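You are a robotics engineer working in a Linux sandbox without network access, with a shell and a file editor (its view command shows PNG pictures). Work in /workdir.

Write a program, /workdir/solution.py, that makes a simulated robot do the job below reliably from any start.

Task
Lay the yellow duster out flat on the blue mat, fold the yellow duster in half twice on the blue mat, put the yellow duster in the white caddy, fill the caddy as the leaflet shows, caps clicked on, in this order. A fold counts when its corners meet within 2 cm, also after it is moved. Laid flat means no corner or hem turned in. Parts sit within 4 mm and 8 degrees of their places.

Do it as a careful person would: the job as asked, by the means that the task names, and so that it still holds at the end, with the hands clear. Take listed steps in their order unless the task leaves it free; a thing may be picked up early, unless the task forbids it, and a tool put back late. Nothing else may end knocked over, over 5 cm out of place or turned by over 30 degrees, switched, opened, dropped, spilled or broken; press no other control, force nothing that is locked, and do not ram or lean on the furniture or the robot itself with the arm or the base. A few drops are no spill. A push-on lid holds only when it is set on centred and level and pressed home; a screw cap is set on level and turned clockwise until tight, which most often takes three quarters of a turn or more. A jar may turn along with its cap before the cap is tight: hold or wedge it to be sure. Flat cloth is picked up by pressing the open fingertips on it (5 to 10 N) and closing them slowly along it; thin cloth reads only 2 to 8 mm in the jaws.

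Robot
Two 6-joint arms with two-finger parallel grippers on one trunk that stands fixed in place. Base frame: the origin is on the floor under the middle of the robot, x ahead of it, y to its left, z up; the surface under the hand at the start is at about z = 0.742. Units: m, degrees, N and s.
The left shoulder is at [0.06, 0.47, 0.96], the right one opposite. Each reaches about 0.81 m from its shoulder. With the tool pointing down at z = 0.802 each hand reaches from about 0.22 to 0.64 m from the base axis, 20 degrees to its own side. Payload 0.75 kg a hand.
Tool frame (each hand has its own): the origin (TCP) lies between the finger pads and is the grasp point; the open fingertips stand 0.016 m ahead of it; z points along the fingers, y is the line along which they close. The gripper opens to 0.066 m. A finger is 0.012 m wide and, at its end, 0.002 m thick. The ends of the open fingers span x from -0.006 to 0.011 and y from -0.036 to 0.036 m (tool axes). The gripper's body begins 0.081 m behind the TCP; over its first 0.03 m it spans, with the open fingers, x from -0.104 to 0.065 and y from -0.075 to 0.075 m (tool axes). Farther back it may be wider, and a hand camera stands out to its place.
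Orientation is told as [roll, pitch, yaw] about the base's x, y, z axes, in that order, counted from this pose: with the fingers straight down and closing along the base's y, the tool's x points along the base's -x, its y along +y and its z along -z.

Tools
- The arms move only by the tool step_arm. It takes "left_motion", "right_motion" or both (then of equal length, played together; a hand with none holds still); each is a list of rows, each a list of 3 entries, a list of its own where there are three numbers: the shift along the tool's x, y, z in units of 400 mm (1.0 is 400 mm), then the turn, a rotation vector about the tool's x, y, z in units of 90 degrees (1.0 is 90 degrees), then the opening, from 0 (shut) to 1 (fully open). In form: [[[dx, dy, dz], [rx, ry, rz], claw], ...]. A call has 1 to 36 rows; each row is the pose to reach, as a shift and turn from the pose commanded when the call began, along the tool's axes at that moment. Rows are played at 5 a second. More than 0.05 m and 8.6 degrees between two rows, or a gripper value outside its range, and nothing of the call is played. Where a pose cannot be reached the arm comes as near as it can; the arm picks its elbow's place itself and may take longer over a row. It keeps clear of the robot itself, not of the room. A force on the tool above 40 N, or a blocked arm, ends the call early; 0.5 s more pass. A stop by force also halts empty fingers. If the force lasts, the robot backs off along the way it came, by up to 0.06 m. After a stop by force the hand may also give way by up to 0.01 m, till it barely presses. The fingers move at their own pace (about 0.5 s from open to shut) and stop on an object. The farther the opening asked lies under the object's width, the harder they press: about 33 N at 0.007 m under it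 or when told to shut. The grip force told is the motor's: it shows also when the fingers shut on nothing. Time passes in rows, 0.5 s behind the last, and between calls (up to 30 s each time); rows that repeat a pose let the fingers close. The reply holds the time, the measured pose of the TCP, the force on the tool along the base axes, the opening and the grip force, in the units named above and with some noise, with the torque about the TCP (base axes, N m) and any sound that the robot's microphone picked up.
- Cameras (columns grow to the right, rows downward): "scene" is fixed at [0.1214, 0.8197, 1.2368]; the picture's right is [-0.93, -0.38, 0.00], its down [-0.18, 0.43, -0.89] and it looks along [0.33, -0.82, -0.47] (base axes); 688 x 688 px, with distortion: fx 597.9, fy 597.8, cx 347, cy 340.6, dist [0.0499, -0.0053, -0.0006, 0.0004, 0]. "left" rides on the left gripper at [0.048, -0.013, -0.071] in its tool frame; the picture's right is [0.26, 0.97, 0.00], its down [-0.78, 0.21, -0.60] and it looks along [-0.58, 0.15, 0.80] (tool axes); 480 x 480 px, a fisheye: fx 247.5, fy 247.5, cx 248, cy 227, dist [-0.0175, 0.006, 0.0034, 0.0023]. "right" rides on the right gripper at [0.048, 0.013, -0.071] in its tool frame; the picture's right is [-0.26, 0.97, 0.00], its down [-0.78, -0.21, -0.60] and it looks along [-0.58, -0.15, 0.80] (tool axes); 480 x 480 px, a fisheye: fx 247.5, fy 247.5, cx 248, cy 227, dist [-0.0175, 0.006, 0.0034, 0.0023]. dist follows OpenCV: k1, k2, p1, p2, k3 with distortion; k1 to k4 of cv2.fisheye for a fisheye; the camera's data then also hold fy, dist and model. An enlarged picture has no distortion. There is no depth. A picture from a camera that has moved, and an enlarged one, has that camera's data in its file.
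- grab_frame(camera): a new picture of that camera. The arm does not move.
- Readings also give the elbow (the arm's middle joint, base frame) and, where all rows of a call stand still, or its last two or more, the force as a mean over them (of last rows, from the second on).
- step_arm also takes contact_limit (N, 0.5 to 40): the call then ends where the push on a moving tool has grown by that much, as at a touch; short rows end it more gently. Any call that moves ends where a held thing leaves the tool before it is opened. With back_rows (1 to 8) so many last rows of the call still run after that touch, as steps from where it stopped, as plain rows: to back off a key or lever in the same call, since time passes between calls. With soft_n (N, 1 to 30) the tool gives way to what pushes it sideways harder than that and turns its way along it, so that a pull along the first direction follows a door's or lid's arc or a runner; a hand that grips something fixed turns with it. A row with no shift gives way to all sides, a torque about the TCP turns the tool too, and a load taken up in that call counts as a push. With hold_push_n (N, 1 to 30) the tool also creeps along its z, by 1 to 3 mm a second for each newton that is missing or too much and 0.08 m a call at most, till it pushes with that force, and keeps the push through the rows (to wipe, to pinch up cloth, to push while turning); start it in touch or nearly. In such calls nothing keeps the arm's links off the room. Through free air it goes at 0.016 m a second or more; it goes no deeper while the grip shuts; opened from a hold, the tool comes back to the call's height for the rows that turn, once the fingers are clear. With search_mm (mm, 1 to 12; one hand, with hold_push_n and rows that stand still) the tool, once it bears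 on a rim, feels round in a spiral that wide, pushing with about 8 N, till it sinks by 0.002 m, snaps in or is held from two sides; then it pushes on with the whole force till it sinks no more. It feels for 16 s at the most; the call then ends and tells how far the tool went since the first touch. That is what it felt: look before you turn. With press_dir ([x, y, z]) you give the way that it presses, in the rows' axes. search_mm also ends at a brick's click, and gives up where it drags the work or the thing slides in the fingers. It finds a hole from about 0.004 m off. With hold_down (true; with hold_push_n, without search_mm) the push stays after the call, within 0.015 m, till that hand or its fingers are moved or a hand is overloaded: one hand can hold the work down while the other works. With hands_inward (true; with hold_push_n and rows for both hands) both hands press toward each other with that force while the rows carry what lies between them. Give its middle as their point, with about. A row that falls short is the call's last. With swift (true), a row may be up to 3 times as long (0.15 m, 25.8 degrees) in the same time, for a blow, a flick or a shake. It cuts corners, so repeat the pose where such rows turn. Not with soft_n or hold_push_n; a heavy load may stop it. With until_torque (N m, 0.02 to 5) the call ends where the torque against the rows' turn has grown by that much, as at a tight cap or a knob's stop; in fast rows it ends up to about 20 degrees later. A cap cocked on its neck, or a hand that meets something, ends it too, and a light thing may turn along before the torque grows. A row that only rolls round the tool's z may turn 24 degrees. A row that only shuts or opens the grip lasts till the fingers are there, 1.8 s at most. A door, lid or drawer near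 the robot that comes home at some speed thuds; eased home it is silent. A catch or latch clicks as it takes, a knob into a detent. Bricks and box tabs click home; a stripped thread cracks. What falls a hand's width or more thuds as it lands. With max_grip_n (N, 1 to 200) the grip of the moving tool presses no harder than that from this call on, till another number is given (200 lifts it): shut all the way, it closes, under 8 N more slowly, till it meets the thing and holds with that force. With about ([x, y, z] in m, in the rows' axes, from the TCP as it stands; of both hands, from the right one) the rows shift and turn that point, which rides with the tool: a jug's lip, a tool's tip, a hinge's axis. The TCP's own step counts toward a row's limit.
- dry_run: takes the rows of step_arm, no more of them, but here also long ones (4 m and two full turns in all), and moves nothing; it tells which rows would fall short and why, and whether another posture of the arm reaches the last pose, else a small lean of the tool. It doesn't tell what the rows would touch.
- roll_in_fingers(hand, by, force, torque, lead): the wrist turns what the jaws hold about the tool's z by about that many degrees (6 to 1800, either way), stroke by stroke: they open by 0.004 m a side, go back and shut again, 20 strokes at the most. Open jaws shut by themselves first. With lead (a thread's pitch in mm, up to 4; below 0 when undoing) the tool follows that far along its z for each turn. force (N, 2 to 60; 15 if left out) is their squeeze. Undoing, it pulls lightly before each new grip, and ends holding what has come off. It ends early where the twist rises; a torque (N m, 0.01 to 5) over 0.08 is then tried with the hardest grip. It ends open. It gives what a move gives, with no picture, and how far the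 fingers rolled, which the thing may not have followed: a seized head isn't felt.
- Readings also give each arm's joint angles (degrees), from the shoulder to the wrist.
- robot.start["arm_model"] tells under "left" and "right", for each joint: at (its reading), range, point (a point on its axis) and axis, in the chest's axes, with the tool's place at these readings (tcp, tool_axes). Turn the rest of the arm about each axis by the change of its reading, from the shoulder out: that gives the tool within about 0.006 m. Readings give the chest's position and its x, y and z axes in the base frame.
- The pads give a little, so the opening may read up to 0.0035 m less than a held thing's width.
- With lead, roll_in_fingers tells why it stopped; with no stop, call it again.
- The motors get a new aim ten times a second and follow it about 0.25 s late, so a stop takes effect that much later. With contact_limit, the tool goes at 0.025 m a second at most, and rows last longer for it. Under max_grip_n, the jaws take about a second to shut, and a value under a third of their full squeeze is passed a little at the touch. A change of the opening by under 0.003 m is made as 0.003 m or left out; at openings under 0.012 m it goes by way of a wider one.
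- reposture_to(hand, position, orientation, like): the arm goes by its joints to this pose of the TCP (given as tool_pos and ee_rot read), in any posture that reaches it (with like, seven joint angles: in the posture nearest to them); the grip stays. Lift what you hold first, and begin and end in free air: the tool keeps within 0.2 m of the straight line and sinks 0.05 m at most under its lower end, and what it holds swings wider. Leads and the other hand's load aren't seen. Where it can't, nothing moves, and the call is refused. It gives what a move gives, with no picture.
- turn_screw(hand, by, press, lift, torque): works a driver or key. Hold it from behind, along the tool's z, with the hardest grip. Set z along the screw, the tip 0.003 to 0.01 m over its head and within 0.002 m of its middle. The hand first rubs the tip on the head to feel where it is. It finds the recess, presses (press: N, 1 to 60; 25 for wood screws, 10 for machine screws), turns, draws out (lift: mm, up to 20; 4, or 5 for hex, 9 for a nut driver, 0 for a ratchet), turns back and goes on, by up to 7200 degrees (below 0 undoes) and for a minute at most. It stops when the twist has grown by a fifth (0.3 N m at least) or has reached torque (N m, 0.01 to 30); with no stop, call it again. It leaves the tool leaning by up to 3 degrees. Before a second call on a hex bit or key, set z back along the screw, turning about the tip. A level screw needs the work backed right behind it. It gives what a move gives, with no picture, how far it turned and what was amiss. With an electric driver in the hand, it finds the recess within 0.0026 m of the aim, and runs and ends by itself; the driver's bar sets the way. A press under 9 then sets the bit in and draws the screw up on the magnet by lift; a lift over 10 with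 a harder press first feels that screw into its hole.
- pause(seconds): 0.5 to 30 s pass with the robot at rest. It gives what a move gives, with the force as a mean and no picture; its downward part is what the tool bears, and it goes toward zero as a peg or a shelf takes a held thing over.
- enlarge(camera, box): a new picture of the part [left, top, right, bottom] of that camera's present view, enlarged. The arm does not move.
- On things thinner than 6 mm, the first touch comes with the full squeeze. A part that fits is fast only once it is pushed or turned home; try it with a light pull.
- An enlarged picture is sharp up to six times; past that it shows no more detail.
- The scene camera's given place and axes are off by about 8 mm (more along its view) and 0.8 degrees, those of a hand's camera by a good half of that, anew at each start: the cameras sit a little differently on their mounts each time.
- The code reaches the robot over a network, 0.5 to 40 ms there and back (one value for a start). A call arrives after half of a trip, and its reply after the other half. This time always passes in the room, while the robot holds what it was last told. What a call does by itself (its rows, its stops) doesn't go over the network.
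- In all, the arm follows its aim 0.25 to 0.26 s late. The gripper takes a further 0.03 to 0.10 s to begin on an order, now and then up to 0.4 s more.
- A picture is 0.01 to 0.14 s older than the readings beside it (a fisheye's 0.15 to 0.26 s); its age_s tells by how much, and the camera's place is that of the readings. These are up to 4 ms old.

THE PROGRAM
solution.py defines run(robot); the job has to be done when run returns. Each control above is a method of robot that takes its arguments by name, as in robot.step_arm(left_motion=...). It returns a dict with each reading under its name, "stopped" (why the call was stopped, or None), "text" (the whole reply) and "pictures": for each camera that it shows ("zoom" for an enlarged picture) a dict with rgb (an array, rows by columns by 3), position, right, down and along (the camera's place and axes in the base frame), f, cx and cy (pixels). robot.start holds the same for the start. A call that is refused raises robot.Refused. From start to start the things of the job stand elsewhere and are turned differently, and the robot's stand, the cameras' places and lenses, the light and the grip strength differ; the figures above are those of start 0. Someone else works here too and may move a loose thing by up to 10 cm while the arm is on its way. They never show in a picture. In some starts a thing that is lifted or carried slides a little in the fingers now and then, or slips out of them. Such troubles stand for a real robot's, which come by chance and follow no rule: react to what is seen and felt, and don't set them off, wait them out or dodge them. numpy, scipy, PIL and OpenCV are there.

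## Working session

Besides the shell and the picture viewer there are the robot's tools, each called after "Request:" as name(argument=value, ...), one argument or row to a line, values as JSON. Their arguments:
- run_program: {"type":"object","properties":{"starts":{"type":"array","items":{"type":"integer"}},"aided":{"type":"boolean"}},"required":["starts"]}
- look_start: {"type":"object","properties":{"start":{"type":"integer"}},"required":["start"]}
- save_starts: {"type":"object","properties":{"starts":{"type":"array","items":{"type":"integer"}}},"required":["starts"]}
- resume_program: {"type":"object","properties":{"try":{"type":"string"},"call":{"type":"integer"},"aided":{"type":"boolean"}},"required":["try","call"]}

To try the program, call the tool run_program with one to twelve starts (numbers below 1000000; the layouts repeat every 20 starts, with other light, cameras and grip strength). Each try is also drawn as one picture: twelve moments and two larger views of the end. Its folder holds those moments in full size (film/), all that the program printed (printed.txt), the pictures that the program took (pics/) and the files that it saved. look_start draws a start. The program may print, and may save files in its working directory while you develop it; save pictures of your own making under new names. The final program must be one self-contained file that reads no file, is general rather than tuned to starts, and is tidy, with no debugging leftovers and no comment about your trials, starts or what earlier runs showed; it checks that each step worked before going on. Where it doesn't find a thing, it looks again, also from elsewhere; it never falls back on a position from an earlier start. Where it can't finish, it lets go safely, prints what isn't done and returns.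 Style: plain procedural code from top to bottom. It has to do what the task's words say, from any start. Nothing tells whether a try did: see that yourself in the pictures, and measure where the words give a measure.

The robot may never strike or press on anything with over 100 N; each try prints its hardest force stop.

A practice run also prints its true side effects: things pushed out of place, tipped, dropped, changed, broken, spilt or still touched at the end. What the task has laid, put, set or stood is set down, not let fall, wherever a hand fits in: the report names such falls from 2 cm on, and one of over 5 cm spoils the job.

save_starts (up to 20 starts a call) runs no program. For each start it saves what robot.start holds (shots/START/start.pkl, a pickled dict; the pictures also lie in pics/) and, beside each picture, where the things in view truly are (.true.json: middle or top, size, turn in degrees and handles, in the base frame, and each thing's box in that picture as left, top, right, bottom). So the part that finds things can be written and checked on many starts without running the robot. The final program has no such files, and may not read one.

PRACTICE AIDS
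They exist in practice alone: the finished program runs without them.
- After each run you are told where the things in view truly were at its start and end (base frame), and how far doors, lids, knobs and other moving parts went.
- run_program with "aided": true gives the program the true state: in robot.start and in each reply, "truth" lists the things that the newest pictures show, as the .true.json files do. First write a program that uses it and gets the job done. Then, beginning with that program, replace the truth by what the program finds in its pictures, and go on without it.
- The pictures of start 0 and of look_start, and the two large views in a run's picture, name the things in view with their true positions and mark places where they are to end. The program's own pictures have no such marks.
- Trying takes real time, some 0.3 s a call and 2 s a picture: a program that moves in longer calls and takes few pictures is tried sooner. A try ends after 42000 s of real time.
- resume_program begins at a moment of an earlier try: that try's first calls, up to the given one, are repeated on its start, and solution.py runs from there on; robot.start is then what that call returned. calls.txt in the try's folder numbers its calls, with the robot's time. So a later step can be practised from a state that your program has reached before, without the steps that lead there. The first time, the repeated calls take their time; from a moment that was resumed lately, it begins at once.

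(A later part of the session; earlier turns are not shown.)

```bash
cd /workdir; cat src/j_fold.py
```

```text
# ---------------------------------------------------------------- folding the duster and putting it away

MARGIN = 0.008                           # how far the lower hem is laid bare for the second fold
SWEEP = 0.02                             # how far from its edge the folded duster is pinned to be taken up
LAYING = ((0.06, 1.04), (0.36, 0.82), (0.6, 0.5), (0.82, 0.24), (1, 0))      # share of the way, and of the hanging length that is still aloft


def tipped(R, toward, by):
    """Tool axes swung so that the fingers point more toward a direction of the plan."""
    return rotvec(np.radians(by) * np.cross(at_height(toward, 0), UP)) @ R


def pointing(hand, xy, height, R, toward, wish):
    """A pose with the shut fingertips at xy, swung toward a direction by the wished angle, or as nearly so as reach and room allow."""
    room, side = obstacles(), direction(angle_of(toward) + 90)
    swings = [(by, aside) for by in np.arange(-50, 51, 2.5) for aside in np.arange(-40, 41, 2.5)]
    for by, aside in sorted(swings, key=lambda swing: (swing[0] - wish) ** 2 + 2 * swing[1] ** 2):
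        goal = tips_at(xy, MAT_Z + height, tipped(tipped(R, side, aside), toward, by), 0.0)
        if reachable(hand, *goal[:2], 0.004):
            body = fine_balls(*goal[:2], 0.012)
            if gap(body, room) > 0.005 and (body[:, 2] - body[:, 3])[body[:, 3] > 0].min() > MAT_Z + 0.004:
                return goal
    dbg('unreached', hand, np.round(xy, 3), height)  #DBG
    return holding(hand, xy, height, yaw_of(R))


def far_hand():
    """The hand that takes the far side of the strip for the second fold."""
    return "right" if S["mat"][1] < 0.035 else "left"


def fold_over(start, end, heading, slack, length):
    """Lift the held line, so that the cloth falls in half, and lay it down along a way: gently at first, lest a hem turn under."""
    (left, _), (right, _) = grip_of("left"), grip_of("right")
    middle, back, half = (left + right) / 2, unit(start - end), (norm(left - right) - slack) / 2 * direction(heading)
    axes = {h: turn_z(wrap(heading - angle_of(left - right))) @ S["aim"][h][1] for h in HANDS}
    marks = [(middle, 0.1)] + [(xy, length + 0.022) for xy in (middle, (middle + start) / 2, start)]
    marks += [(start + t * (end - start), max(0.02, share * length)) for t, share in LAYING]
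    inner = min(HANDS, key=lambda h: SIDE[h] * half[0])
    for _ in range(4):
        ways = {h: [pointing(h, xy + SIDE[h] * half, height, axes[h], back, 5) for xy, height in marks] for h in HANDS}
        if way_gap(ways) > 0.032:
            break
        axes[inner] = tipped(axes[inner], -SIDE[inner] * half, 4)
    move({h: way[:4] for h, way in ways.items()}, step=0.03, hold=2)
    peek('left', 'hang', 0.14)  #DBG
    if not still_held():
        return False
    move({h: way[4:] for h, way in ways.items()}, step=0.025, hold=1)
    peek('left', 'down', 0.14)  #DBG
    let_go(HANDS)
    return True


def first_fold(cloth):
    """Lift the duster by the middles of its sides and lay it down away from the robot, the lower half a little longer."""
    near, far = by_nearness(cloth["corners"])
    middles = {h: far[h] + (near[h] - far[h]) * 9 / 16 for h in HANDS}
    across = unit(middles["left"] - middles["right"])
    middles = {h: edge_at(cloth, middles[h], -SIDE[h] * across) for h in HANDS}
    found = pair_poses({h: pinch_options(h, middles[h] - SIDE[h] * 0.013 * across, angle_of(across), 0.044, 20, -SIDE[h] * 90) for h in HANDS})
    snap(cloth, found and found[1], 'flat')  #DBG
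    if not found or not pinch(found[1]):
        return False
    end = np.array([max(S["mat"][0] - MAT_HALF[0] + 0.025, 0.305) + 0.155, S["mat"][1] + np.clip(SIDE[far_hand()] * 0.06 - S["mat"][1], -0.03, 0.04)])
    return fold_over(end - [0.22, 0], end, 90, -0.002, 0.157)


def loose_corner(cloth, side):
    """The near corner, on a side, of the rectangle round the folded duster, and the two outward directions there."""
    near, far = by_nearness(cloth["box"])
    return near[side], np.array([unit(near[side] - far[side]), unit(near[side] - near[OTHER[side]])])


def extent(cloth, within=1.0):
    """The duster's depth and width, so far from its left and near sides."""
    corner, sides = loose_corner(cloth, "left")
    inside = (corner - cloth["outline"]) @ sides.T
    return np.ptp(inside[inside[:, 1] < within, 0]), np.ptp(inside[inside[:, 0] < within, 1])


def read_corner(hand, corner, sides, layers):
    """Look at the loose corners from close by.

    Returns that of the uppermost layer or None, the corner of the angle that holds them all, and those that stand out under it."""
    for near in (corner, corner - 0.025 * sides[0]):
        view = look(hand, box_round(near - 0.016 * sides.sum(0), 0.055))
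        at = at_height(near, ground_at(near - 0.03 * sides.sum(0)) + layers * LAYER + 0.002)
        top = top_corner(view, at, sides)
        DEV['log'][-1]['view'].update(tag='ply%d' % layers, at=at, sides=sides, top=top, lower=[])  #DBG
        if top is not None:
            outer, rim = outer_corners(view, at - layers * LAYER / 2 * UP, sides)
            lower = [point for point in outer if norm(point - top) > 0.007]
            DEV['log'][-1]['view'].update(lower=lower + [rim])  #DBG
            dbg('read', hand[0], (top * 1000).round().tolist(), 'rim', ((rim - top) * 1000).round().tolist(), [((p - top) * 1000).round().tolist() for p in lower])  #DBG
            return top, rim, sorted(lower, key=lambda point: -point @ sides[0])
    return None, None, []


def go_over_corners(corners):
    """Take hands over loose corners, from where they see them and can stroke them. Returns their poses, or None."""
    inward = {hand: -unit(sides.sum(0)) for hand, (_, sides) in corners.items()}
    found = pair_poses({h: corner_options(h, corners[h][0], inward[h], 0.026, STROKING, 3, angle_of(inward[h]), [0.03 * inward[h]]) for h in corners})
    hovers = found and {hand: raised((*goal[:2], JAW), 0.06) for hand, goal in found[1].items()}
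    if hovers:
        travel({hand: hovers.get(hand, rest_pose(hand)) for hand in HANDS}, hold=1)
    return hovers


def stroke_from(hovers, spots, slides, layers):
    """Go down from where the hands hover, stroke the duster from spots on by so much, and go back."""
    goals = {}
    for hand, spot in spots.items():
        p, R, _ = hovers[hand]
        goals[hand] = tips_at(spot, (p + R @ TIP)[2] - 0.06 + layers * LAYER, R, STROKING)
    move({hand: [raised(goal, 0.04), raised(goal, 0.012)] for hand, goal in goals.items()}, step=0.025)
    stroke(goals, slides)
    move({hand: [goal, hovers[hand]] for hand, goal in lifted_off(goals, 0.03).items()}, step=0.025, hold=1)


def even_out(cloth):
    """Stroke the corners of the strip's upper layer onto those of the lower one. Returns the middle between them, or None."""
    corners, short = {hand: loose_corner(cloth, hand) for hand in HANDS}, max(0.0, 2 * (extent(cloth)[0] - 0.18))
    hovers = go_over_corners({hand: (corner - short * sides[0], sides) for hand, (corner, sides) in corners.items()})
    below, open_hands = {}, list(HANDS)
    for attempt in range(6 if hovers else 0):
        spots, slides = {}, {}
        for hand in list(open_hands):
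            corner, sides = corners[hand]
            top, _, lower = read_corner(hand, corner - (attempt == 0) * short * sides[0], sides, 2)
            if attempt == 0 and lower:
                below[hand] = lower[0]
            if top is not None and hand in below:
                slide = below[hand] + [-0.001 + 0.001 * SIDE[hand], -0.0065 + 0.0015 * SIDE[hand]] - top
                if norm(slide) < 0.0045 + 0.0007 * attempt:
                    open_hands.remove(hand)
                else:
                    spots[hand], slides[hand] = top - (0.016, 0.016, 0.026)[attempt % 3] * sides.sum(0), at_most(slide, 0.04)
        tcloth('even%d' % attempt)  #DBG
        if not open_hands:
            return (below["left"] + below["right"]) / 2
        if len(below) < 2 or attempt == 5:
            break
        if spots:
            stroke_from(hovers, spots, slides, 2)
    return None


def hem_at(view, near, inward, z):
    """Where the duster begins, at a height, on the line through a point. Seen at a flat angle it looks pale."""
    line, (h, s, _) = near + np.arange(-0.02, 0.02, 0.00025)[:, None] * inward, hsv(view)
    seen = sample(((h > 25) & (h < 90) & (s > 0.2)).astype(np.float32), project(view, np.c_[line, np.full(len(line), z)])[None])[0]
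    return line[np.cumsum(0.4 - seen).argmax()]


def margin_at(hand, near, inward):
    """Look at the hem about a point. Returns where the duster begins, and how far its lower layer lies bare there."""
    view = look(hand, box_round(near + 0.01 * inward, 0.045))
    hem = hem_at(view, near, inward, MAT_Z + 0.001)
    edges = edges_at(view, at_height(hem + 0.005 * inward, MAT_Z + 0.004), -inward)
    DEV['log'][-1]['view'].update(tag='hem', at=at_height(hem, MAT_Z), sides=np.array([-inward, direction(angle_of(inward) + 90)]), top=edges[0][0] if edges else None, lower=[hem])  #DBG
    return hem, max(0.0, (edges[0][0] - hem) @ inward) if edges else 0.0


def press_on_margin(hand, goal, inward):
    """Bring the heels of the leaning fingertips to bear on the bare margin, by sight. Returns the pose that did it."""
    for attempt in range(4):
        press_down({hand: goal}, 7)
        p, R = pose(hand)
        heels = [p + R @ [HEEL, side * (goal[2] / 2 - 0.004), TIP[2]] for side in (-1, 1)]
        view = look(hand, box_round(heels[0] / 2 + heels[1] / 2, 0.035))
        lack = MARGIN - np.mean([(heel[:2] - hem_at(view, heel[:2], inward, heel[2])) @ inward for heel in heels])
        DEV['log'][-1]['view'].update(tag='heel', heels=heels, hems=[hem_at(view, heel[:2], inward, heel[2]) for heel in heels])  #DBG
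        dbg('heel', round((MARGIN - lack) * 1000, 1), 'z', round((heels[0][2] - MAT_Z) * 1000, 1))  #DBG
        if -0.002 < lack < 0.0018 or attempt == 3:
            break
        goal = slid(goal, at_most(0.6 * lack * inward, 0.005))
        move({hand: [lifted_off({hand: goal}, 0.012)[hand], raised(goal, 0.025), raised(goal, 0.011)]}, step=0.015)
    move(shifted([hand], {hand: 0.005 * inward}))
    return goal


def press_anew(hand, goal, force):
    """Lift the fingertips off, and bring them to bear at a pose close by."""
    move({hand: [(pose(hand)[0] - 0.016 * goal[1][:, 2],), raised(goal, 0.025), raised(goal, 0.011)]}, step=0.015)
    press_down({hand: goal}, force)


def nip_hems(hand, goal, inward):
    """Pinch the margin; where the pads miss the upper hem, leave the ridge standing and pinch it farther in. Returns the last pose."""
    nip({hand: goal})
    for _ in range(2):
        if width(hand) > 0.0027:
            break
        dbg('REBITE'); peek(hand, 'single', 0.035)  #DBG
        farther, opening, force = (0.008, 0.018, 4.5) if has_cloth(hand) else (0.003, goal[2], 7)
        off = (pose(hand)[0] - goal[0])[:2]
        goal = slid((*goal[:2], opening), off + (farther - off @ inward) * inward)
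        move(lifted_off({hand: (*goal[:2], 0.0)}, 0.006), step=0.01)
        set_jaws({hand: 0.014})
        press_anew(hand, goal, force)
        nip({hand: goal})
    return goal


def nip_crease(hand, goal, inward):
    """Pinch the crease; where that takes one layer alone, or none, press it flat and set out for a pinch a little farther out, or in."""
    nip({hand: goal})
    if width(hand) > 0.004:
        return goal
    goal = slid(goal, (0.004 if has_cloth(hand) else -0.004) * inward)
    dbg('REGRIP')  #DBG
    set_jaws({hand: goal[2]}, rows=3)
    press_anew(hand, goal, 7)
    return goal


def second_fold(cloth, hem):
    """Lift the strip by its middle and lay it down toward the caddy.

    At the open side a margin of the lower hem is laid bare: the fingertips pinch that, and the pads take the upper hem with it."""
    far, outer, inner = by_nearness(cloth["corners"])[1], far_hand(), OTHER[far_hand()]
    inward = -loose_corner(cloth, "left")[1][0]
    hem, crease = edge_at(cloth, hem, inward), edge_at(cloth, (far["left"] + far["right"]) / 2 + [0, S["crease aside"]], -inward)

    def poses():
        ridge = angle_of(inward)
        found = pair_poses({inner: pinch_options(inner, hem + 0.0108 * inward, ridge, 0.044, 20, ridge, tilts=(42, 45)),
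                            outer: pinch_options(outer, crease - 0.004 * inward, ridge, 0.044, 20, ridge, tilts=[12])}, 0.04)
        return found and found[1]

    goals = poses()
    snap(cloth, goals, 'strip')  #DBG
    if not goals:
        return False
    travel({inner: raised(goals[inner], 0.05), outer: raised(slid(goals[outer], [0.01, SIDE[outer] * 0.17]), 0.13)}, hold=1)
    for attempt in range(4):
        hem, bare = margin_at(inner, hem, inward)
        dbg('hem', hem.round(4), crease.round(4), 'bare', round(bare * 1000))  #DBG
        if bare > 0.022:
            return False
        goals, lack = poses() or goals, MARGIN - bare
        if abs(lack) < 0.0021 or attempt == 3:
            break
        pushing = {inner: raised(slid(goals[inner], (bare + 0.0062) * inward), 2 * LAYER)}
        approach(pushing)
        stroke(pushing, {inner: (lack + 0.0025 * np.sign(lack)) * inward})
        move({inner: [lifted_off(pushing, 0.02)[inner], raised(goals[inner], 0.05)]}, step=0.025, hold=1)
    move({outer: [raised(slid(goals[outer], [0.01, SIDE[outer] * 0.06]), 0.06), raised(goals[outer], 0.05)]})
    approach(goals)
    press_down({outer: goals[outer]}, 7)
    goals[inner] = nip_hems(inner, press_on_margin(inner, goals[inner], inward), inward)
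    peek(inner, 'nipped', 0.035)  #DBG
    if width(inner) > 0.0027:
        goals[outer] = nip_crease(outer, goals[outer], inward)
    if width(inner) <= 0.0027 or not take_up(goals) or not 0.0026 < width(inner) < 0.008:     # it does not hold both hems
        let_go(HANDS)
        return False
    peek(inner, 'lifted', 0.059)  #DBG
    x = (grip_of("left")[0] + grip_of("right")[0])[0] / 2
    end = np.array([x, max(S["mat"][1] - MAT_HALF[1] + 0.035, -0.1) if outer == "right" else 0.0])
    reach = np.sqrt(0.72 ** 2 - (grip_of("right")[0][0] - S["shoulder"]["right"][0]) ** 2) + S["shoulder"]["right"][1]
    return fold_over(np.array([x, min(end[1] + 0.23, reach)]), end, 90 + SIDE[inner] * 90, -0.003, 0.137)


def learn_skew(cloth):
    """A second fold that runs askew deepens the loose end. See which half stands out there, and shift the next pinch against it."""
    excess, (near, far) = extent(cloth, 0.06)[0] - 0.161, by_nearness(cloth["box"])
    sides = np.array([unit(far["left"] - near["left"]), unit(far["left"] - far["right"])])
    if 0.005 < excess < 0.035 and go_over_corners({"left": (far["left"], sides)}):
        view = look("left", box_round(far["left"] - 0.016 * sides.sum(0), 0.055))
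        edges = edges_at(view, at_height(far["left"] - 0.036 * sides[1], MAT_Z + 4 * LAYER + 0.002), sides[0])
        inner = [(edges[-1][0] - point) @ sides[0] for point, _ in edges[:-1]]
        way = any(0.004 < depth < 0.021 for depth in inner) - (len(edges) == 1)
        S["crease aside"] = np.clip(S["crease aside"] + 0.27 * way * min(excess, 0.02), -0.007, 0.012)
        dbg('SKEW', round(excess * 1000), np.round(np.multiply(inner, 1000)), round(S["crease aside"] * 1000, 1))  #DBG


def pat_down(hover, tip, outward):
    """Come down aslant on the uppermost corner's tip, so that it lies flat if it stood up, and go back."""
    goal = tips_at(tip - 0.005 * outward, ground_at(tip) + 4 * LAYER + 0.001, hover[1], STROKING)
    move({"left": [raised(slid(goal, -back * outward), height) for back, height in ((0.024, 0.04), (0.02, 0.018), (0.002, 0.005))]}, step=0.02)
    move({"left": pressed("left", goal, 4)}, step=0.008, hold=1)
    move({"left": [lifted_off({"left": goal}, 0.03)["left"], hover]}, step=0.025, hold=1)


def square_up(cloth):
    """Pat the four loose corners down. Tells whether they meet."""
    corner, sides = loose_corner(cloth, "left")
    hovers = go_over_corners({"left": (corner, sides)})
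    top, rim, _ = read_corner("left", corner, sides, 4) if hovers else (None, None, [])
    if top is None or norm(rim - top) > 0.025:
        return False
    pat_down(hovers["left"], top, unit(sides.sum(0)))
    top, rim, _ = read_corner("left", corner, sides, 4)
    return top is not None and np.all(sides @ (rim - top) < [0.0135, 0.012])


def sweep_axes(hand, points, inward):
    """The most upright tool axes, closing along inward, that reach all the points; or None."""
    for skew in (0, 7.5, 15, 22.5):
        heading = bearing(hand, points[0]) + wrap(angle_of(inward) + 90 - bearing(hand, points[0]), 180)
        heading += skew * np.sign(wrap(bearing(hand, points[0]) - heading))
        tilt = least_tilt(hand, points, heading, 45, 0.006, 7.5) or least_tilt(hand, points, heading, 45, 0.006)
        if tilt is not None:
            return facing(heading, tilt)
    return None


def sweep_up(hand, edge, inward, R, thick):
    """Pin all four layers with one fingertip, and with the other sweep their edge up against it. Tells whether cloth is held."""
    pin = edge + SWEEP * inward
    along = R[:2, 1] * np.sign(R[:2, 1] @ inward)

    def bearing_pose(opening):
        roll = np.degrees(np.arcsin(thick / max(opening, 3.5 * thick)))
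        height = ground_at(edge) + 0.0055 * np.sqrt(1 - R[2, 2] ** 2) - 0.001 + min(thick, opening / 3.5) / 2
        return tips_at(pin - along * max(opening, 0.006) / 2, height, tipped(R, along, roll), opening)

    first = bearing_pose(SWEEP + 0.008)
    approach({hand: first})
    if not press_down({hand: first}, 8):
        return False
    rows = [slid(bearing_pose(opening), 0.004 * min(1, (k + 1) / 3) * inward) for k, opening in enumerate(np.linspace(first[2], 0.006, 7)[1:])]
    follow({hand: [pressed(hand, row, 8) for row in rows]}, max_grip_n=CLOTH_GRIP)
    set_jaws({hand: 0.0}, hold=1, max_grip_n=CLOTH_GRIP)
    move({hand: tips_at(pin + 0.004 * inward, MAT_Z + 0.03, R, 0.0)}, step=0.015, hold=1)
    peek(hand, 'swept')  #DBG
    return has_cloth(hand)


def put_away(cloth, aside, thick):
    """Take the folded duster up by its right side, so far from the middle of that, and draw it over the caddy's wall into the tray."""
    near, far = by_nearness(cloth["box"])
    centre, inward = cloth["box"].mean(0) + aside * unit(far["right"] - near["right"]), unit(near["left"] - near["right"])
    edge = edge_at(cloth, centre, inward)
    pin, R = edge + SWEEP * inward, sweep_axes("right", [at_height(edge + 0.01 * inward, MAT_Z + z) for z in (0.01, 0.05)], inward)
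    snap(cloth, [edge], 'packet')  #DBG
    if R is None or not sweep_up("right", edge, inward, R, thick):
        let_go(["right"])
        return False
    back = direction(S["caddy"][2] + 90)
    R = turn_z(wrap(angle_of(back) - angle_of(inward))) @ R
    last = S["caddy"][:2] + ((pin - centre) @ inward - 0.004) * back + aside * direction(S["caddy"][2])
    marks = [(pin - 0.04 * inward, 0.05), (last + 0.17 * back, 0.07), (last + 0.07 * back, 0.07), (last + 0.012 * back, 0.045), (last, 0.02)]
    way = [pointing("right", xy, height, R, back, 0) for xy, height in marks if (pin - xy) @ back > 0.03]
    move({"right": way}, step=0.02)
    peek('right', 'in', 0.14)  #DBG
    held = has_cloth("right")
    let_go(["right"], 0.03)
    return held


def packet_meets(cloth):
    """Look at the loose corners in the tray from outside them. Tells whether they still meet."""
    corner, sides = loose_corner(cloth, "left")
    for heading in (-45, -30, -15, 0):
        goal = tips_at(corner - 0.012 * sides.sum(0), FLOOR_Z + 0.085, facing(heading), JAW)
        if reachable("right", *goal[:2]):
            break
    travel({"right": goal, "left": rest_pose("left")}, hold=1)
    top, rim, _ = read_corner("right", corner, sides, 4)
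    return top is not None and norm(rim - top) < 0.014


def measures(cloth, least, most, within=1.0):
    """Tells whether the duster's depth and width lie between two pairs of values. A layer that is off, seen or not, changes them."""
    dbg('SIZE', [round(x * 1000) for x in extent(cloth, within)], round(cloth['share'], 3))  #DBG
    return np.all(np.less(least, extent(cloth, within)) & np.less(extent(cloth, within), most))


def is_packet(cloth, deepest=0.175):
    return cloth["share"] < 0.3 and measures(cloth, (0.154, 0.154), (deepest, 0.172), 0.06)


def fold_twice(cloth):
    """Fold the flat duster in half, and in half again. Returns what is then seen of it, and what is wrong with it or None."""
    mark('FLAT', cloth)  #DBG
    folded, cloth = first_fold(cloth), find_cloth(work_centre())
    mark('FOLD1', cloth)  #DBG
    if not folded or not measures(cloth, (0.169, 0.3), (0.205, 0.34)):
        return cloth, "the first fold is off the middle" if folded else "the first fold was not made"
    hem, cloth = even_out(cloth), find_cloth(work_centre())
    mark('ALIGNED', cloth)  #DBG
    if hem is None or not measures(cloth, (0.156, 0.3), (0.169, 0.335)):
        return cloth, "the corners of the first fold do not meet"
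    folded, cloth = second_fold(cloth, hem), find_cloth(work_centre())
    mark('FOLD2', cloth)  #DBG
    if not folded:
        return cloth, "the second fold was not made"
    if cloth["share"] < 0.31:
        learn_skew(cloth)
    if not is_packet(cloth, 0.178):
        return cloth, "the second fold is uneven (%d by %d mm)" % tuple(np.multiply(extent(cloth, 0.06), 1000))
    square, cloth = square_up(cloth), find_cloth(cloth["centre"])
    mark('EVEN2', cloth)  #DBG
    return cloth, None if square and is_packet(cloth) else "the four corners do not meet"


def into_tray(cloth):
    """Put the folded duster in the caddy. Returns what is then seen of it, and what is wrong with it or None."""
    find_caddy()
    for aside, layers in ((0.005, 4), (0.012, 2), (-0.004, 2)):
        carried = put_away(cloth, aside, layers * LAYER)
        cloth = find_cloth(S["caddy"][:2] if carried else cloth["centre"], 0.2)
        mark('TRAY' if carried else 'NOPUT', cloth)  #DBG
        if not is_packet(cloth):
            return cloth, "the folds shifted as the duster was taken up"
        reach = np.abs((cloth["outline"] - S["caddy"][:2]) @ turn_z(S["caddy"][2])[:2, :2]).max()
        dbg('reach', round(reach * 1000))  #DBG
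        if reach < TRAY_HALF + 0.004:
            return cloth, None if packet_meets(cloth) else "the corners have parted in the tray"
        if not on_mat(cloth["corners"]):
            break
    return cloth, "the duster did not get into the tray"


def stow_duster(cloth):
    """Lay the duster out, fold it and put it in the caddy. Where a check fails, open it out again and begin anew."""
    toward = unit([1, -0.35])
    while True:
        cloth, flaw = fold_twice(lay_flat(cloth, toward))
        if flaw is None:
            cloth, flaw = into_tray(cloth)
        dbg('VERDICT', flaw is None)  #DBG
        if flaw is None:
            return
        print("Beginning anew after %d s: %s." % (S["reply"]["t"], flaw))
        toward = direction(135 if cloth["share"] < 0.4 else 180)
```

```bash
cd /workdir; cat src/l_partdo.py src/m_main.py
```

```text
# ---------------------------------------------------------------- handling the parts

# The usual and the greatest height of the grip on each part, and its force.
HOLD = {"bottle": (0.056, 0.066, 24), "tube": (0.054, 0.066, 24), "brush": (0.042, 0.048, 24), "blower": (0.050, 0.056, 15),
        "bottle cap": (0.019, 0.019, 15), "tube cap": (0.0115, 0.0115, 15)}
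WELL_DEPTH = RIM_Z - FLOOR_Z


def clearance(balls, without=()):
    """The least distance from some balls to the parts, the caddy and what is fixed."""
    local = (balls[:, :2] - S["caddy"][:2]) @ turn_z(S["caddy"][2])[:2, :2]
    beside = np.maximum(np.abs(local - [0.035, 0]) - [0.141, 0.106], 0)
    gaps = [gap(balls, fixed_balls())] + [(off_part(name, place, balls[:, :3]) - balls[:, 3]).min()
                                          for name, place in S["parts"].items() if name not in without]
    return min(gaps + [(norm(np.c_[beside, np.maximum(balls[:, 2] - RIM_Z, 0)]) - balls[:, 3]).min()])


def above_table(goal):
    body = hand_balls(*goal)
    return (body[:, 2] - body[:, 3])[body[:, 3] > 0.022].min() > TABLE_Z + 0.003


def loose_opening(name, play=0.018):
    return min(JAW, 2 * PARTS[name][0] + play)


def grip_pose(name, place, grip):
    """The open hand round a part. A grip is a heading, a lean from the part's axis, and how far toward the fingertips the axis runs."""
    heading, tilt, ahead = grip
    R = rotvec(unit(np.cross(UP, place[1])) * np.arccos(np.clip(place[1][2], -1, 1))) @ facing(heading, tilt)
    return place[0] + HOLD[name][int(ahead > 0.01)] * place[1] - R @ [0.002, 0, ahead], R, loose_opening(name)


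def backed(goal, by, up=0.0):
    return goal[0] - by * goal[1][:, 2] + up * UP, goal[1], goal[2]


def hover_over(name, goal):
    """Drawn back from a grip so far that the fingertips are above the part."""
    return backed(goal, 0.03, max(0.015, PARTS[name][1] - HOLD[name][0] + 0.024 - 0.03 * -goal[1][2, 2]))


def grip_cost(hand, name, place, grip, play=0.018):
    """How awkward a grip on a part in some place is, or None if it cannot be had."""
    goal = grip_pose(name, place, grip)[:2] + (loose_opening(name, play),)
    way = [goal, backed(goal, 0.012, 0.015), hover_over(name, goal), raised(goal, 0.04)]
    if not all(reachable(hand, *point[:2], -0.004) for point in way):
        return None
    clear = min(clearance(fine_balls(*point), [name, CAP_ON.get(name, [None])[0] if place[0][2] > RIM_Z else None]) for point in way)
    if clear < 0.003 or not above_table(goal):
        return None
    strain = (not reachable(hand, *goal[:2], 0.015)) + 4 * (not reachable(hand, *goal[:2], 0.002))
    return 2 * max(0, 1 - clear / 0.016) ** 2 + 0.5 * strain + (wrap(grip[0] - bearing(hand, place[0])) / 80) ** 2


def best_heading(hand, name, place, tilt, ahead, play=0.018, swings=(0, -15, 15, -30, 30, -45, 45, -60, 60, -80, 80)):
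    """The cheapest grip with a given lean, as (cost, grip), or None."""
    best = None
    for swing in swings:
        if best is not None and best[0] <= (swing / 80) ** 2:
            break
        grip = (bearing(hand, place[0]) + swing, tilt, ahead)
        cost = grip_cost(hand, name, place, grip, play)
        if cost is not None and (best is None or cost < best[0]):
            best = cost, grip
    return best


def plan_move(hand, name, targets, play=0.018):
    """How a hand can take a part to one of some places: (cost, grip to take it, place, grip there), or None."""
    best = None
    kinds = [(((tilt - 25) / 30) ** 2 + 100 * (ahead - 0.002), tilt, ahead)
             for tilt in np.arange(5, 66, 5) for ahead in ((0.009,) if name in CAP_ON else (0.002, 0.011))]
    for cost, tilt, ahead in sorted(kinds):
        taking = None if best is not None and best[0] < cost else best_heading(hand, name, S["parts"][name], tilt, ahead)
        for target in targets if taking else []:
            putting = best_heading(hand, name, target, tilt, ahead, play, *([(0, -25, 25)] if len(targets) > 1 else []))
            if putting:
                if best is None or cost + taking[0] + putting[0] < best[0]:
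                    best = cost + taking[0] + putting[0], taking[1], target, putting[1]
                break
    return best


def part_box(name, place, margin=0.012):
    """Points round a part, with a margin."""
    ends = [place[0], place[0] + PARTS[name][1] * place[1]]
    return np.array([end + (PARTS[name][0] + margin) * step for end in ends for step in np.vstack([np.eye(3), -np.eye(3)])])


def refit(name, views, place, spread, axes=np.eye(3), least=0.75):
    """Fit a part in two rounds. Returns its place, or None if it is not about there."""
    for gate, scale in ((0.012, 1.0), (0.004, 0.5)):
        place, share = fit_part(name, views, place, scale * np.array(spread), gate, axes)
    dbg('refit', name, len(views), round(share, 2), off_truth(name, place))  #DBG
    return place if share > least else None


def forget(name):
    S["last seen"][name] = S["parts"].pop(name)[0][:2]


def update(name, place):
    """Enter a part's new place, or forget the old one if there is none. Tells whether there is one."""
    if place is None:
        forget(name)
    else:
        S["parts"][name] = place
    return place is not None


def check_part(hand, name):
    """Measure a standing part anew from close by. Tells whether it is still about there."""
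    view = look(hand, part_box(name, S["parts"][name], 0.02))
    return update(name, refit(name, [view], S["parts"][name], (0.006, 0.006, 0.0003, 0, 0, 0)))


def holds_part(hand, name):
    thinnest = 0.012 if name == "brush" else 1.5 * PARTS[name][0]
    return thinnest < width(hand) < 2 * PARTS[name][0] + 0.004


def take_part(hand, name, grip):
    """Look at a part from close by, and grip it. Returns its place in the tool's frame, or None."""
    travel({hand: hover_over(name, grip_pose(name, S["parts"][name], grip)), OTHER[hand]: rest_pose(OTHER[hand])}, hold=1)
    if not check_part(hand, name):
        return None
    place = S["parts"][name]
    goal = grip_pose(name, place, grip)
    stopped = move({hand: [hover_over(name, goal), backed(goal, 0.012, 0.015), raised(goal, 0.003 if name in CAP_ON else 0)]}, step=0.02)
    if not stopped:
        settle([hand], 0.001, 2, 0 if name in CAP_ON else 0.002)
        if name in CAP_ON:
            move({hand: goal})
        set_jaws({hand: 0.0}, hold=1, max_grip_n=HOLD[name][2])
    dbg('gripped', name, np.round(grip, 3), width(hand), S['reply'][hand + '_grip_force'], (miss(hand) * 1000).round(1))  #DBG
    if stopped or not holds_part(hand, name):
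        release(hand, name)
        forget(name)
        return None
    forget(name)
    p, R = pose(hand)
    return R.T @ (place[0] - p) * [1, 0, 1], unit(R.T @ place[1] * [1, 0, 1])


def release(hand, name, play=0.018):
    """Open the fingers slowly, and draw them back from a part."""
    S["aim"][hand] = (*S["aim"][hand][:2], width(hand))
    set_jaws({hand: max(width(hand) + 0.004, loose_opening(name, play))}, rows=2)
    move({hand: [backed(S["aim"][hand], 0.012, 0.015), hover_over(name, S["aim"][hand])]}, step=0.02, hold=1)


def held_place(held, tool):
    return tool[0] + tool[1] @ held[0], tool[1] @ held[1]


def pose_for(held, place, R):
    """The pose, with axes near R, in which a held part has some place."""
    axis = R @ held[1]
    R = rotvec(unit(np.cross(axis, place[1])) * np.arccos(np.clip(axis @ place[1], -1, 1))) @ R
    return place[0] - R @ held[0], R, 0.0


def low_way(hand, name, held, goal):
    """Waypoints that take a held part to a pose, as low as clears everything, so that it comes to no harm if it slips."""
    start, ways = S["aim"][hand], []
    turns = [end[0][:2] + radius * direction(a) for end in (start, goal) for radius in (0.07, 0.13) for a in range(0, 360, 45)]
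    for height in (0.014, 0.045, 0.07, 0.1, 0.135):
        first, last = [raised(end, max(0.0, TABLE_Z + height - held_place(held, end)[0][2])) for end in (start, goal)]
        for xy in [(first[0][:2] + last[0][:2]) / 2] + turns:
            legs = norm(xy - first[0][:2]), norm(xy - last[0][:2])
            turn = blend(first, last, legs[0] / (sum(legs) + 1e-6))
            turn = at_height(xy, turn[0][2] + TABLE_Z + height - held_place(held, turn)[0][2]), *turn[1:]
            climb = max(0.0, last[0][2] - turn[0][2])
            ways.append((height + 0.2 * sum(legs) + 2 * climb * legs[1], [first, turn, raised(turn, climb), last]))

    def room(tool):
        skin = rings_of(name, held_place(held, tool), 8).reshape(-1, 3)
        return clearance(np.vstack([np.c_[skin, np.zeros(len(skin))], fine_balls(*tool[:2], width(hand))]))

    least = min(room(start), room(goal)) - 0.001
    for _, way in sorted(ways, key=lambda way: way[0]):
        passed = [blend(a, b, t) for a, b in zip(way, way[1:]) for t in np.linspace(1, 0, int(norm(a[0] - b[0]) / 0.015) + 2)]
        if all(reachable(hand, *tool[:2], -0.004) and room(tool) > min(0.012, least + 0.15 * min(norm(tool[0] - start[0]), norm(tool[0] - goal[0])))
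               for tool in passed):
            dbg('carry', [(held_place(held, w)[0] - [0, 0, TABLE_Z]).round(3).tolist() for w in way])  #DBG
            return way + [goal]
    dbg('carry high')  #DBG
    return [first] + glide(hand, first, last) + [goal]


def carry_part(hand, name, held, goal):
    """Take a held part to a pose. Tells whether it is still held; if not, notes where it was lost."""
    for _ in range(3):
        if not holds_part(hand, name):
            break
        stopped = move({hand: low_way(hand, name, held, goal)}, step=0.025, hold=1)
        S["last seen"][name] = held_place(held, pose(hand))[0][:2]
        if not stopped:
            return holds_part(hand, name)
    return False


def measure_held(hand, name, held, views, doubt=1.0):
    """How a part sits in the fingers now, or None if it is not there. It may have swivelled between them."""
    p, R = views[0]["tool"]
    spread = doubt * np.array([0.005, 0.001 * len(views), 0.005, 1, 2 if name in CAP_ON else 6, 1])
    for swivel in (0, 15, -15, 30, -30, 45, -45, 60, -60) if holds_part(hand, name) else ():
        place = refit(name, views, held_place(held, (p, R @ rotvec([0, np.radians(swivel), 0]))), spread, R, 0.9 if swivel else 0.75)
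        if place is not None:
            dbg('held', name, swivel, ((R.T @ (place[0] - p) - held[0]) * 1000).round(1).tolist(), np.degrees(R.T @ place[1] - held[1]).round(1).tolist(), width(hand))  #DBG
            return R.T @ (place[0] - p), R.T @ place[1]
    return None


def free_spots(name, near):
    """Places on the mat that are away from the other parts, the nearest to a point first."""
    others = [place[0][:2] for other, place in S["parts"].items() if other != name] + [np.zeros(2)]
    spots = [S["mat"][:2] + [x, y] for x in np.arange(-0.17, 0.16, 0.035) for y in np.arange(-0.17, 0.18, 0.035)]
    return [(at_height(xy, MAT_Z), UP) for xy in sorted(spots, key=lambda xy: norm(xy - near[:2])) if norm(others - xy).min() > 0.09]


def spots_beside_mat(name, views, avoid):
    """Bare places on the table to the left of the mat that are away from the other parts and from a point."""
    others = [place[0][:2] for other, place in S["parts"].items() if other != name]
    spots = [S["mat"][:2] + [x, MAT_HALF[1] + y] for y in np.arange(0.07, 0.2, 0.02) for x in np.arange(-0.05, 0.26, 0.02)]
    room = [min(norm(np.array(others + [np.zeros(2)]) - xy).min(), norm(avoid - xy) - 0.07, 0.1) for xy in spots]
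    bare = [max(sample(colour_mask(view, "plain").astype(np.float32), project(view, box_round(xy, 0.03, TABLE_Z))[None]).mean() for view in views)
            for xy in spots]
    return [(at_height(spots[i], TABLE_Z), UP) for i in np.argsort(np.negative(room), kind="stable") if room[i] > 0.055 and bare[i] > 0.9]


def clear_mat(views, avoid):
    """Stand aside what is on the mat."""
    for name in SHAPES:
        for _ in range(3):
            if name in S["parts"] and not on_mat(S["parts"][name][0][:2], 0.01):
                break
            if name in S["parts"] or search_parts([name]):
                plan = plan_move("left", name, spots_beside_mat(name, views, avoid)[:25])
                dbg('clear', name, plan and (round(plan[0], 2), np.round(plan[1], 3), plan[2][0].round(3)))  #DBG
                if plan and on_mat(S["parts"][name][0][:2], 0.01):
                    set_down("left", name, plan)


def lower(hand, goal, step=0.004):
    """Go down to a pose, and once more by what friction has held the hand back."""
    stopped = move({hand: goal}, step=step)
    if not stopped and miss(hand)[2] < -0.003:
        settle([hand], tries=1)


def fits(hand, name, goal):
    """Tells whether a hand that holds a part can take a pose."""
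    balls = fine_balls(*goal[:2], loose_opening(name, 0.004))
    return reachable(hand, *goal[:2], -0.004) and above_table(goal) and clearance(balls, CAP_ON.get(name, ())) > 0.002


def stand(hand, name, held, choices):
    """Stand a held part in the first that will do of some places, each with tool axes, or of the free ones. Tells whether it stands."""
    for attempt in range(3):
        here, R = held_place(held, pose(hand))[0], pose_for(held, (UP, UP), pose(hand)[1])[1]
        spare = [(place, turn_z(bearing(hand, place[0]) + swing - yaw_of(R)) @ R) for place in free_spots(name, here) for swing in (0, 40, -40)]
        target, R = next(((place, R) for place, R in choices + spare if fits(hand, name, pose_for(held, place, R))), spare[0])
        if not carry_part(hand, name, held, raised(pose_for(held, target, R), 0.012)):
            continue
        held = measure_held(hand, name, held, [look(hand, part_box(name, held_place(held, pose(hand)), 0.025))]) or held
        goal = pose_for(held, target, R)
        if attempt == 2 or fits(hand, name, goal):
            move({hand: raised(goal, 0.012)}, step=0.01)
            lower(hand, raised(goal, -0.002))
            dbg('stood', (miss(hand) * 1000).round(1))  #DBG
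            S["parts"][name] = target
            break
    release(hand, name)
    return name in S["parts"] and check_part(hand, name)


def set_down(hand, name, plan):
    """Take a part and stand it somewhere else. Tells whether it stands there."""
    _, taking, target, putting = plan
    held = take_part(hand, name, taking)
    return held is not None and stand(hand, name, held, [(target, grip_pose(name, target, putting)[1])])


def place_in_caddy(name):
    if name in CAP_ON:
        foot, axis = S["parts"][CAP_ON[name][0]]
        return foot + CAP_ON[name][1] * axis, axis
    return well_floor(name), UP


def side_pose(target):
    """A pose from which the left hand sees a point beside the right one, across that one's own view."""
    heading = bearing("left", target)
    for distance in np.arange(0.17, 0.6, 0.02):
        R = facing(heading, 45)
        p = target - distance * at_height(direction(heading), -0.4)
        if reachable("left", p, R, 0.01) and arms_gap((p, R, JAW), S["aim"]["right"]) > 0.05 and clearance(hand_balls(p, R, JAW)) > 0.02:
            return p, R, JAW
    return rest_pose("left")


def well_in_view(name, view):
    """The place of a well's floor as a picture shows it, or None. The right hand's pictures keep track of the caddy."""
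    caddy, score = fit_caddy([view], S["caddy"], WELLS, [(0.002, 6, 0, 0), (0.001, 2, 2, 1), (0.0005, 2, 1, 1)])
    foot = at_height(caddy[:2] + turn_z(caddy[2])[:2, :2] @ [WELL_ROW, WELLS[name][0]], caddy[3] - WELL_DEPTH)
    dbg('well', name, view['camera'], round(score, 1), ((foot - well_floor(name)) * 1000).round(1).tolist())  #DBG
    if score > 2.5 and view["camera"] == "right":
        shift_caddy(caddy)
    return (foot, UP) if score > 2.5 else None


def sight(name, held, doubt):
    """Look at the part in the right hand, and at what it goes into or onto, with both hands' cameras.

    Returns how it is held and the place it has to go to; each is None if it is not seen. The left camera alone can only confirm that place."""
    place = held_place(held, pose("right"))
    below, height = CAP_ON.get(name, (None, 0))
    box = np.vstack([part_box(name, place), part_box(below, S["parts"][below]) if below else box_round(well_floor(name), 0.045, RIM_Z)])
    views = [look(hand, box) for hand in ("right", "left")]
    if below:
        S["parts"][name] = place
        found = [refit(below, [view], S["parts"][below], (0.004, 0.004, 0.0015, 0.7, 0.7, 0)) for view in views]
        S["parts"][below] = (at_height(found[0][0] + height * found[0][1], FLOOR_Z), UP) if found[0] else S["parts"][below]
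        del S["parts"][name]
    else:
        found = [well_in_view(name, view) for view in views]
    targets = [there and (there[0] + height * there[1], UP) for there in found]
    if all(targets):
        S["side shift"] = targets[0][0] - targets[1][0]
    elif targets[1] and norm(targets[1][0] + S["side shift"] - place_in_caddy(name)[0]) < 0.005:
        targets[0] = place_in_caddy(name)
    views[1]["p"] = views[1]["p"] + S["side shift"]
    return measure_held("right", name, held, views, doubt), targets[0]


def way_in(name, held, R):
    """Steps into a part's place, each a shift from there and an axis.

    A part dips one edge of its foot past the rim, moves up to the wall on that side, and straightens as it goes down."""
    mouth = PARTS[CAP_ON[name][0]][1] - CAP_ON[name][1] if name in CAP_ON else WELL_DEPTH
    if name == "bottle cap":
        return [((mouth + 0.006) * UP, UP), (-0.001 * UP, UP)]
    for lean, side in ((18, -1), (18, 1), (13, -1), (13, 1), (8, -1), (8, 1), (0, 1)):
        slant = side * np.tan(np.radians(lean)) * at_height(direction(yaw_of(R)), 0)
        way = [(aside * (-slant if name in CAP_ON else slant) + (mouth + height) * UP, unit(UP + share * slant))
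               for aside, height, share in ((-0.007, PARTS[name][0] * norm(slant) + 0.005, 1), (-0.007, -0.001, 1), (0.006, -0.002, 1),
                                            (0.005, -0.006, 0.5), (0.002, -0.011, 0))]
        if all(fits("right", name, step_pose(held, place_in_caddy(name), step, R)) for step in way):
            break
    dbg('way in', lean, side)  #DBG
    return way


def step_pose(held, target, step, R):
    return pose_for(held, (target[0] + step[0], step[1]), R)


def line_up(name, held, R):
    """Bring the held part to the start of its way in. Returns how it is held, its place or None, and the way."""
    for attempt in range(3):
        now, target = sight(name, held, 0.5 if attempt else 1.0)
        held = now or held
        way = way_in(name, held, R)
        if now is None or target is None or not fits("right", name, pose_for(held, target, R)):
            return held, None, way
        off = held_place(held, pose("right"))[0] - target[0] - way[0][0]
        dbg('line', (off * 1000).round(1).tolist(), 'truly', true_off(name))  #DBG
        if norm(off[:2]) < 0.0018 and abs(off[2]) < 0.004:
            break
        goal = step_pose(held, target, way[0], R)
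        if abs(off[2]) > 0.004 or attempt == 0:
            move({"right": [raised(goal, max(0, off[2])), goal]}, step=0.005, turn=4)
        S["aim"]["right"] = goal
        settle(["right"], 0.0008, 3, 0.002)
    return held, target, way


def enter(name, held, target, way, R):
    """Follow the way in, and go down to the floor of the well. Tells whether nothing held the hand up."""
    for steps in filter(len, (way[1:3], way[3:])):
        stopped = move({"right": [step_pose(held, target, step, R) for step in steps]}, step=0.003, turn=3)
        dbg('entered', (miss('right') * 1000).round(1), S['reply']['right_force'], true_off(name))  #DBG
    if stopped or miss("right")[2] < -0.0058:
        return False
    if name in WELLS:
        target = well_in_view(name, look("right", box_round(well_floor(name), 0.08, RIM_Z))) or target
        lower("right", raised(pose_for(held, target, R), -0.001), 0.006)
        dbg('bottomed', (miss('right') * 1000).round(1), true_off(name))  #DBG
    return miss("right")[2] > -0.009 and holds_part("right", name)


def seen_in_place(name):
    """Measure a part anew where it has been put. Tells whether it is there."""
    views = [look(hand, part_box(name, S["parts"][name], 0.02)) for hand in HANDS]
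    views[0]["p"] = views[0]["p"] + S["side shift"]
    return update(name, refit(name, views, S["parts"][name], (0.002, 0.002, 0.0005, 0, 0, 0), least=0.65))


def bring(name, plan):
    """Take a part to its place in the caddy; if that fails, stand it back on the mat. Tells whether it is seen in its place."""
    _, taking, target, putting = plan
    held, R = take_part("right", name, taking), grip_pose(name, target, putting)[1]
    if held is None:
        return False
    for _ in range(3):
        start = step_pose(held, place_in_caddy(name), way_in(name, held, R)[0], R)
        if not fits("right", name, start) or not carry_part("right", name, held, raised(start, 0.011)):
            break
        travel({"left": side_pose(held_place(held, start)[0])}, hold=1)
        held, target, way = line_up(name, held, R)
        if target is None:
            break
        if enter(name, held, target, way, R):
            S["parts"][name] = place_in_caddy(name)
            release("right", name, 0.012)
            return seen_in_place(name)
        move({"right": raised(step_pose(held, target, (way[0][0], UP), R), 0.011)}, step=0.01)
    dbg('BACK')  #DBG
    travel({"left": rest_pose("left")})
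    stand("right", name, held, [])
    find_caddy()
    return False


def push(goal, firm):
    """Bear down on a cap with the right hand, step by step and at last firmly, till it clicks."""
    clicks, outward = S["clicks"], direction(yaw_of(goal[1]))
    for force in (10, 18, 26, 33, 40, 46):
        aim = slid(goal, 0.00006 * force * outward)
        stopped = move({"right": pressed("right", aim, force)}, step=0.004)
        dbg('pushed', force, ((goal[0] - pose('right')[0]) * 1000).round(1), S['reply']['right_force'], S['clicks'] - clicks)  #DBG
        if stopped or S["clicks"] > clicks or (goal[0] - pose("right")[0])[2] > 0.01:
            return
        if norm(S["reply"]["right_force"]) > 31:
            break
    follow({"right": [pressed("right", aim, force + firm)]}, hold=1)
    dbg('shoved', force + firm, ((goal[0] - pose('right')[0]) * 1000).round(1), S['reply']['right_force'], S['clicks'] - clicks)  #DBG


def press_cap(name, clicks):
    """Press a seated cap home. Tells whether a click has been heard since there were so many.

    A cap that is pushed off its middle cocks and jams, so the fingertips stand a little apart and as flat on it as the reach allows."""
    for firm, farther in ((15, 0), (22, 0.0025), (32, -0.002), (32, 0.0045), (40, 0)):
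        if S["clicks"] > clicks:
            break
        top = S["parts"][name][0] + (PARTS[name][1] + 0.002) * UP
        heading = bearing("right", top)
        tilt = least_tilt("right", [top, top + 0.025 * UP], heading, 60, 0.004)
        R = facing(heading, 45 if tilt is None else tilt)
        goal = top - R @ [np.interp(R[2, 0], [-0.13, 0], [HEEL + 0.001, TIP[0] + 0.001]) + farther, 0, TIP[2]], R, 0.008
        move({"right": raised(goal, 0.025)}, step=0.015)
        for _ in range(5):
            if width("right") > goal[2] + 0.002:
                set_jaws({"right": goal[2]}, hold=1)
        move({"right": raised(goal, 0.006)}, step=0.015)
        settle(["right"], 0.001, 3, 0.002)
        dbg('over', tilt, width('right'))  #DBG
        push(goal, firm)
        move({"right": [goal, raised(goal, 0.025)]}, step=0.01)
        move({"right": (pulled_in("right", backed(goal, 0.035, 0.015)[0], R), R, JAW)}, step=0.02, hold=2)
        dbg('capped', S['clicks'] - clicks, true_off(name), true_off(CAP_ON[name][0]))  #DBG
        if S["clicks"] == clicks and not seen_in_place(name):
            break
    return S["clicks"] > clicks


def hand_over(name):
    """Let the left hand stand a part where the right one reaches it, or first whatever is in its way."""
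    shoulder, there = S["shoulder"]["right"][:2], S["parts"][name][0]
    reach = np.clip(norm(caddy_point([WELL_ROW, 0.08]) - shoulder), 0.56, 0.66)
    near = [other for other, place in S["parts"].items() if other not in S["stowed"] and norm(place[0] - there) < 0.15]
    for other in sorted(near, key=lambda other: norm(S["parts"][other][0] - there)):
        spots = [place for place in free_spots(other, S["parts"][other][0]) if abs(norm(place[0][:2] - shoulder) - reach) < 0.05]
        plan = plan_move("left", other, spots) if other == name or ground_at(S["parts"][other][0]) < MAT_Z else None
        dbg('plan left', other, plan and (round(plan[0], 2), np.round(plan[1], 3), plan[2][0].round(3)))  #DBG
        if plan:
            set_down("left", other, plan)
            return
    forget(name)


def stow(name):
    """Put one part in its place in the caddy. Tells whether it is there."""
    for attempt in range(8):
        missing = [other for other in SHAPES if other not in S["parts"] and (other == name or attempt == 1)]
        if missing and not search_parts(missing) and name not in S["parts"]:
            return False
        plan, clicks = plan_move("right", name, [place_in_caddy(name)], 0.012), S["clicks"]
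        dbg('plan right', name, plan and (round(plan[0], 2), np.round(plan[1], 3), np.round(plan[3], 3)))  #DBG
        if plan is None:
            hand_over(name)
        elif bring(name, plan):
            if name in WELLS or press_cap(name, clicks):
                return True
            if name in S["parts"]:
                return False
    return False


def fill_caddy():
    """Stand the parts in their wells and put the caps on, in the leaflet's order."""
    for name in SHAPES:
        if not stow(name):
            raise GiveUp("the %s is not in its place" % name)
        S["stowed"].add(name)
        checkpoint(name.replace(' ', ''))  #DBG


# ---------------------------------------------------------------- the job


def withdraw():
    """Set down what a hand may still hold, and take both hands clear."""
    for hand in HANDS:
        if S["aim"][hand][2] == 0 and width(hand) > 0.0008:
            move({hand: (at_height(pose(hand)[0], MAT_Z + 0.015),)}, step=0.01, contact_limit=10)
            let_go([hand], JAW)
    travel({hand: rest_pose(hand) for hand in HANDS})


def run(robot):
    begin(robot)
    try:
        views = calibrate()
        heap = describe_cloth(views) or find_cloth(S["mat"][:2])
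        find_caddy()
        search_parts(list(SHAPES))
        clear_mat(views, heap["centre"])
        stow_duster(find_cloth(heap["centre"]))
        S["duster stowed"] = True
        checkpoint('duster')  #DBG
        find_caddy()
        fill_caddy()
        print("The folded duster and the kit are in the caddy.")
    except (GiveUp, robot.Refused) as trouble:
        left = ["duster"] * ("duster stowed" not in S) + [name for name in SHAPES if name not in S["stowed"]]
        print("Stopped: %s. Not in place: %s." % (trouble, ", ".join(left)))
    withdraw()
    mark('END')  #DBG
```

```bash
cd /workdir; ls runs/067_start5689 runs/067_start5689/film; cat runs/067_start5689/printed.txt; tail -50 runs/067_start5689/calls.txt | cut -c1-250; ls runs/067_start5689/pics | tail -40
```

```text
runs/067_start5689:
calls.txt
film
film.png
pics
printed.txt
solution.py

runs/067_start5689/film:
00_0s.png
01_27s.png
02_51s.png
03_83s.png
04_108s.png
05_144s.png
06_185s.png
07_231s.png
08_287s.png
09_380s.png
10_473s.png
11_573s.png
Stopped: the brush is not in its place. Not in place: brush, blower, bottle cap, tube cap.
346 503.5 s enlarge
347 506.3 s step_arm
348 506.4 s grab_frame
349 508.9 s step_arm
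350 508.9 s grab_frame
351 511.5 s step_arm
352 511.6 s grab_frame
353 514.7 s step_arm
354 514.7 s enlarge
355 517.6 s step_arm
356 517.7 s grab_frame
357 520.2 s step_arm
358 520.3 s grab_frame
359 522.9 s step_arm
360 522.9 s grab_frame
361 525.9 s step_arm
362 525.9 s enlarge
363 528.9 s step_arm
364 528.9 s grab_frame
365 531.4 s step_arm
366 531.5 s grab_frame
367 534.0 s step_arm
368 534.1 s grab_frame
369 537.2 s step_arm
370 537.2 s enlarge
371 540.2 s step_arm
372 540.3 s grab_frame
373 542.9 s step_arm
374 542.9 s grab_frame
375 545.4 s step_arm
376 545.5 s grab_frame
377 548.6 s step_arm
378 548.6 s enlarge
379 551.6 s step_arm
380 551.6 s grab_frame
381 554.2 s step_arm
382 554.2 s grab_frame
383 556.8 s step_arm
384 556.8 s grab_frame
385 559.8 s step_arm
386 559.8 s enlarge
387 562.7 s step_arm
388 562.7 s grab_frame
389 565.3 s step_arm
390 565.3 s grab_frame
391 567.9 s step_arm
392 567.9 s grab_frame
393 570.9 s step_arm
394 570.9 s enlarge
395 573.2 s step_arm
398_left.json
398_left.png
400_left.json
400_left.png
402_left.json
402_left.png
404_zoom.json
404_zoom.png
407_left.json
407_left.png
409_left.json
409_left.png
411_left.json
411_left.png
413_zoom.json
413_zoom.png
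415_left.json
415_left.png
417_left.json
417_left.png
419_left.json
419_left.png
421_zoom.json
421_zoom.png
423_left.json
423_left.png
425_left.json
425_left.png
428_left.json
428_left.png
430_zoom.json
430_zoom.png
432_left.json
432_left.png
434_left.json
434_left.png
436_left.json
436_left.png
438_zoom.json
438_zoom.png
```

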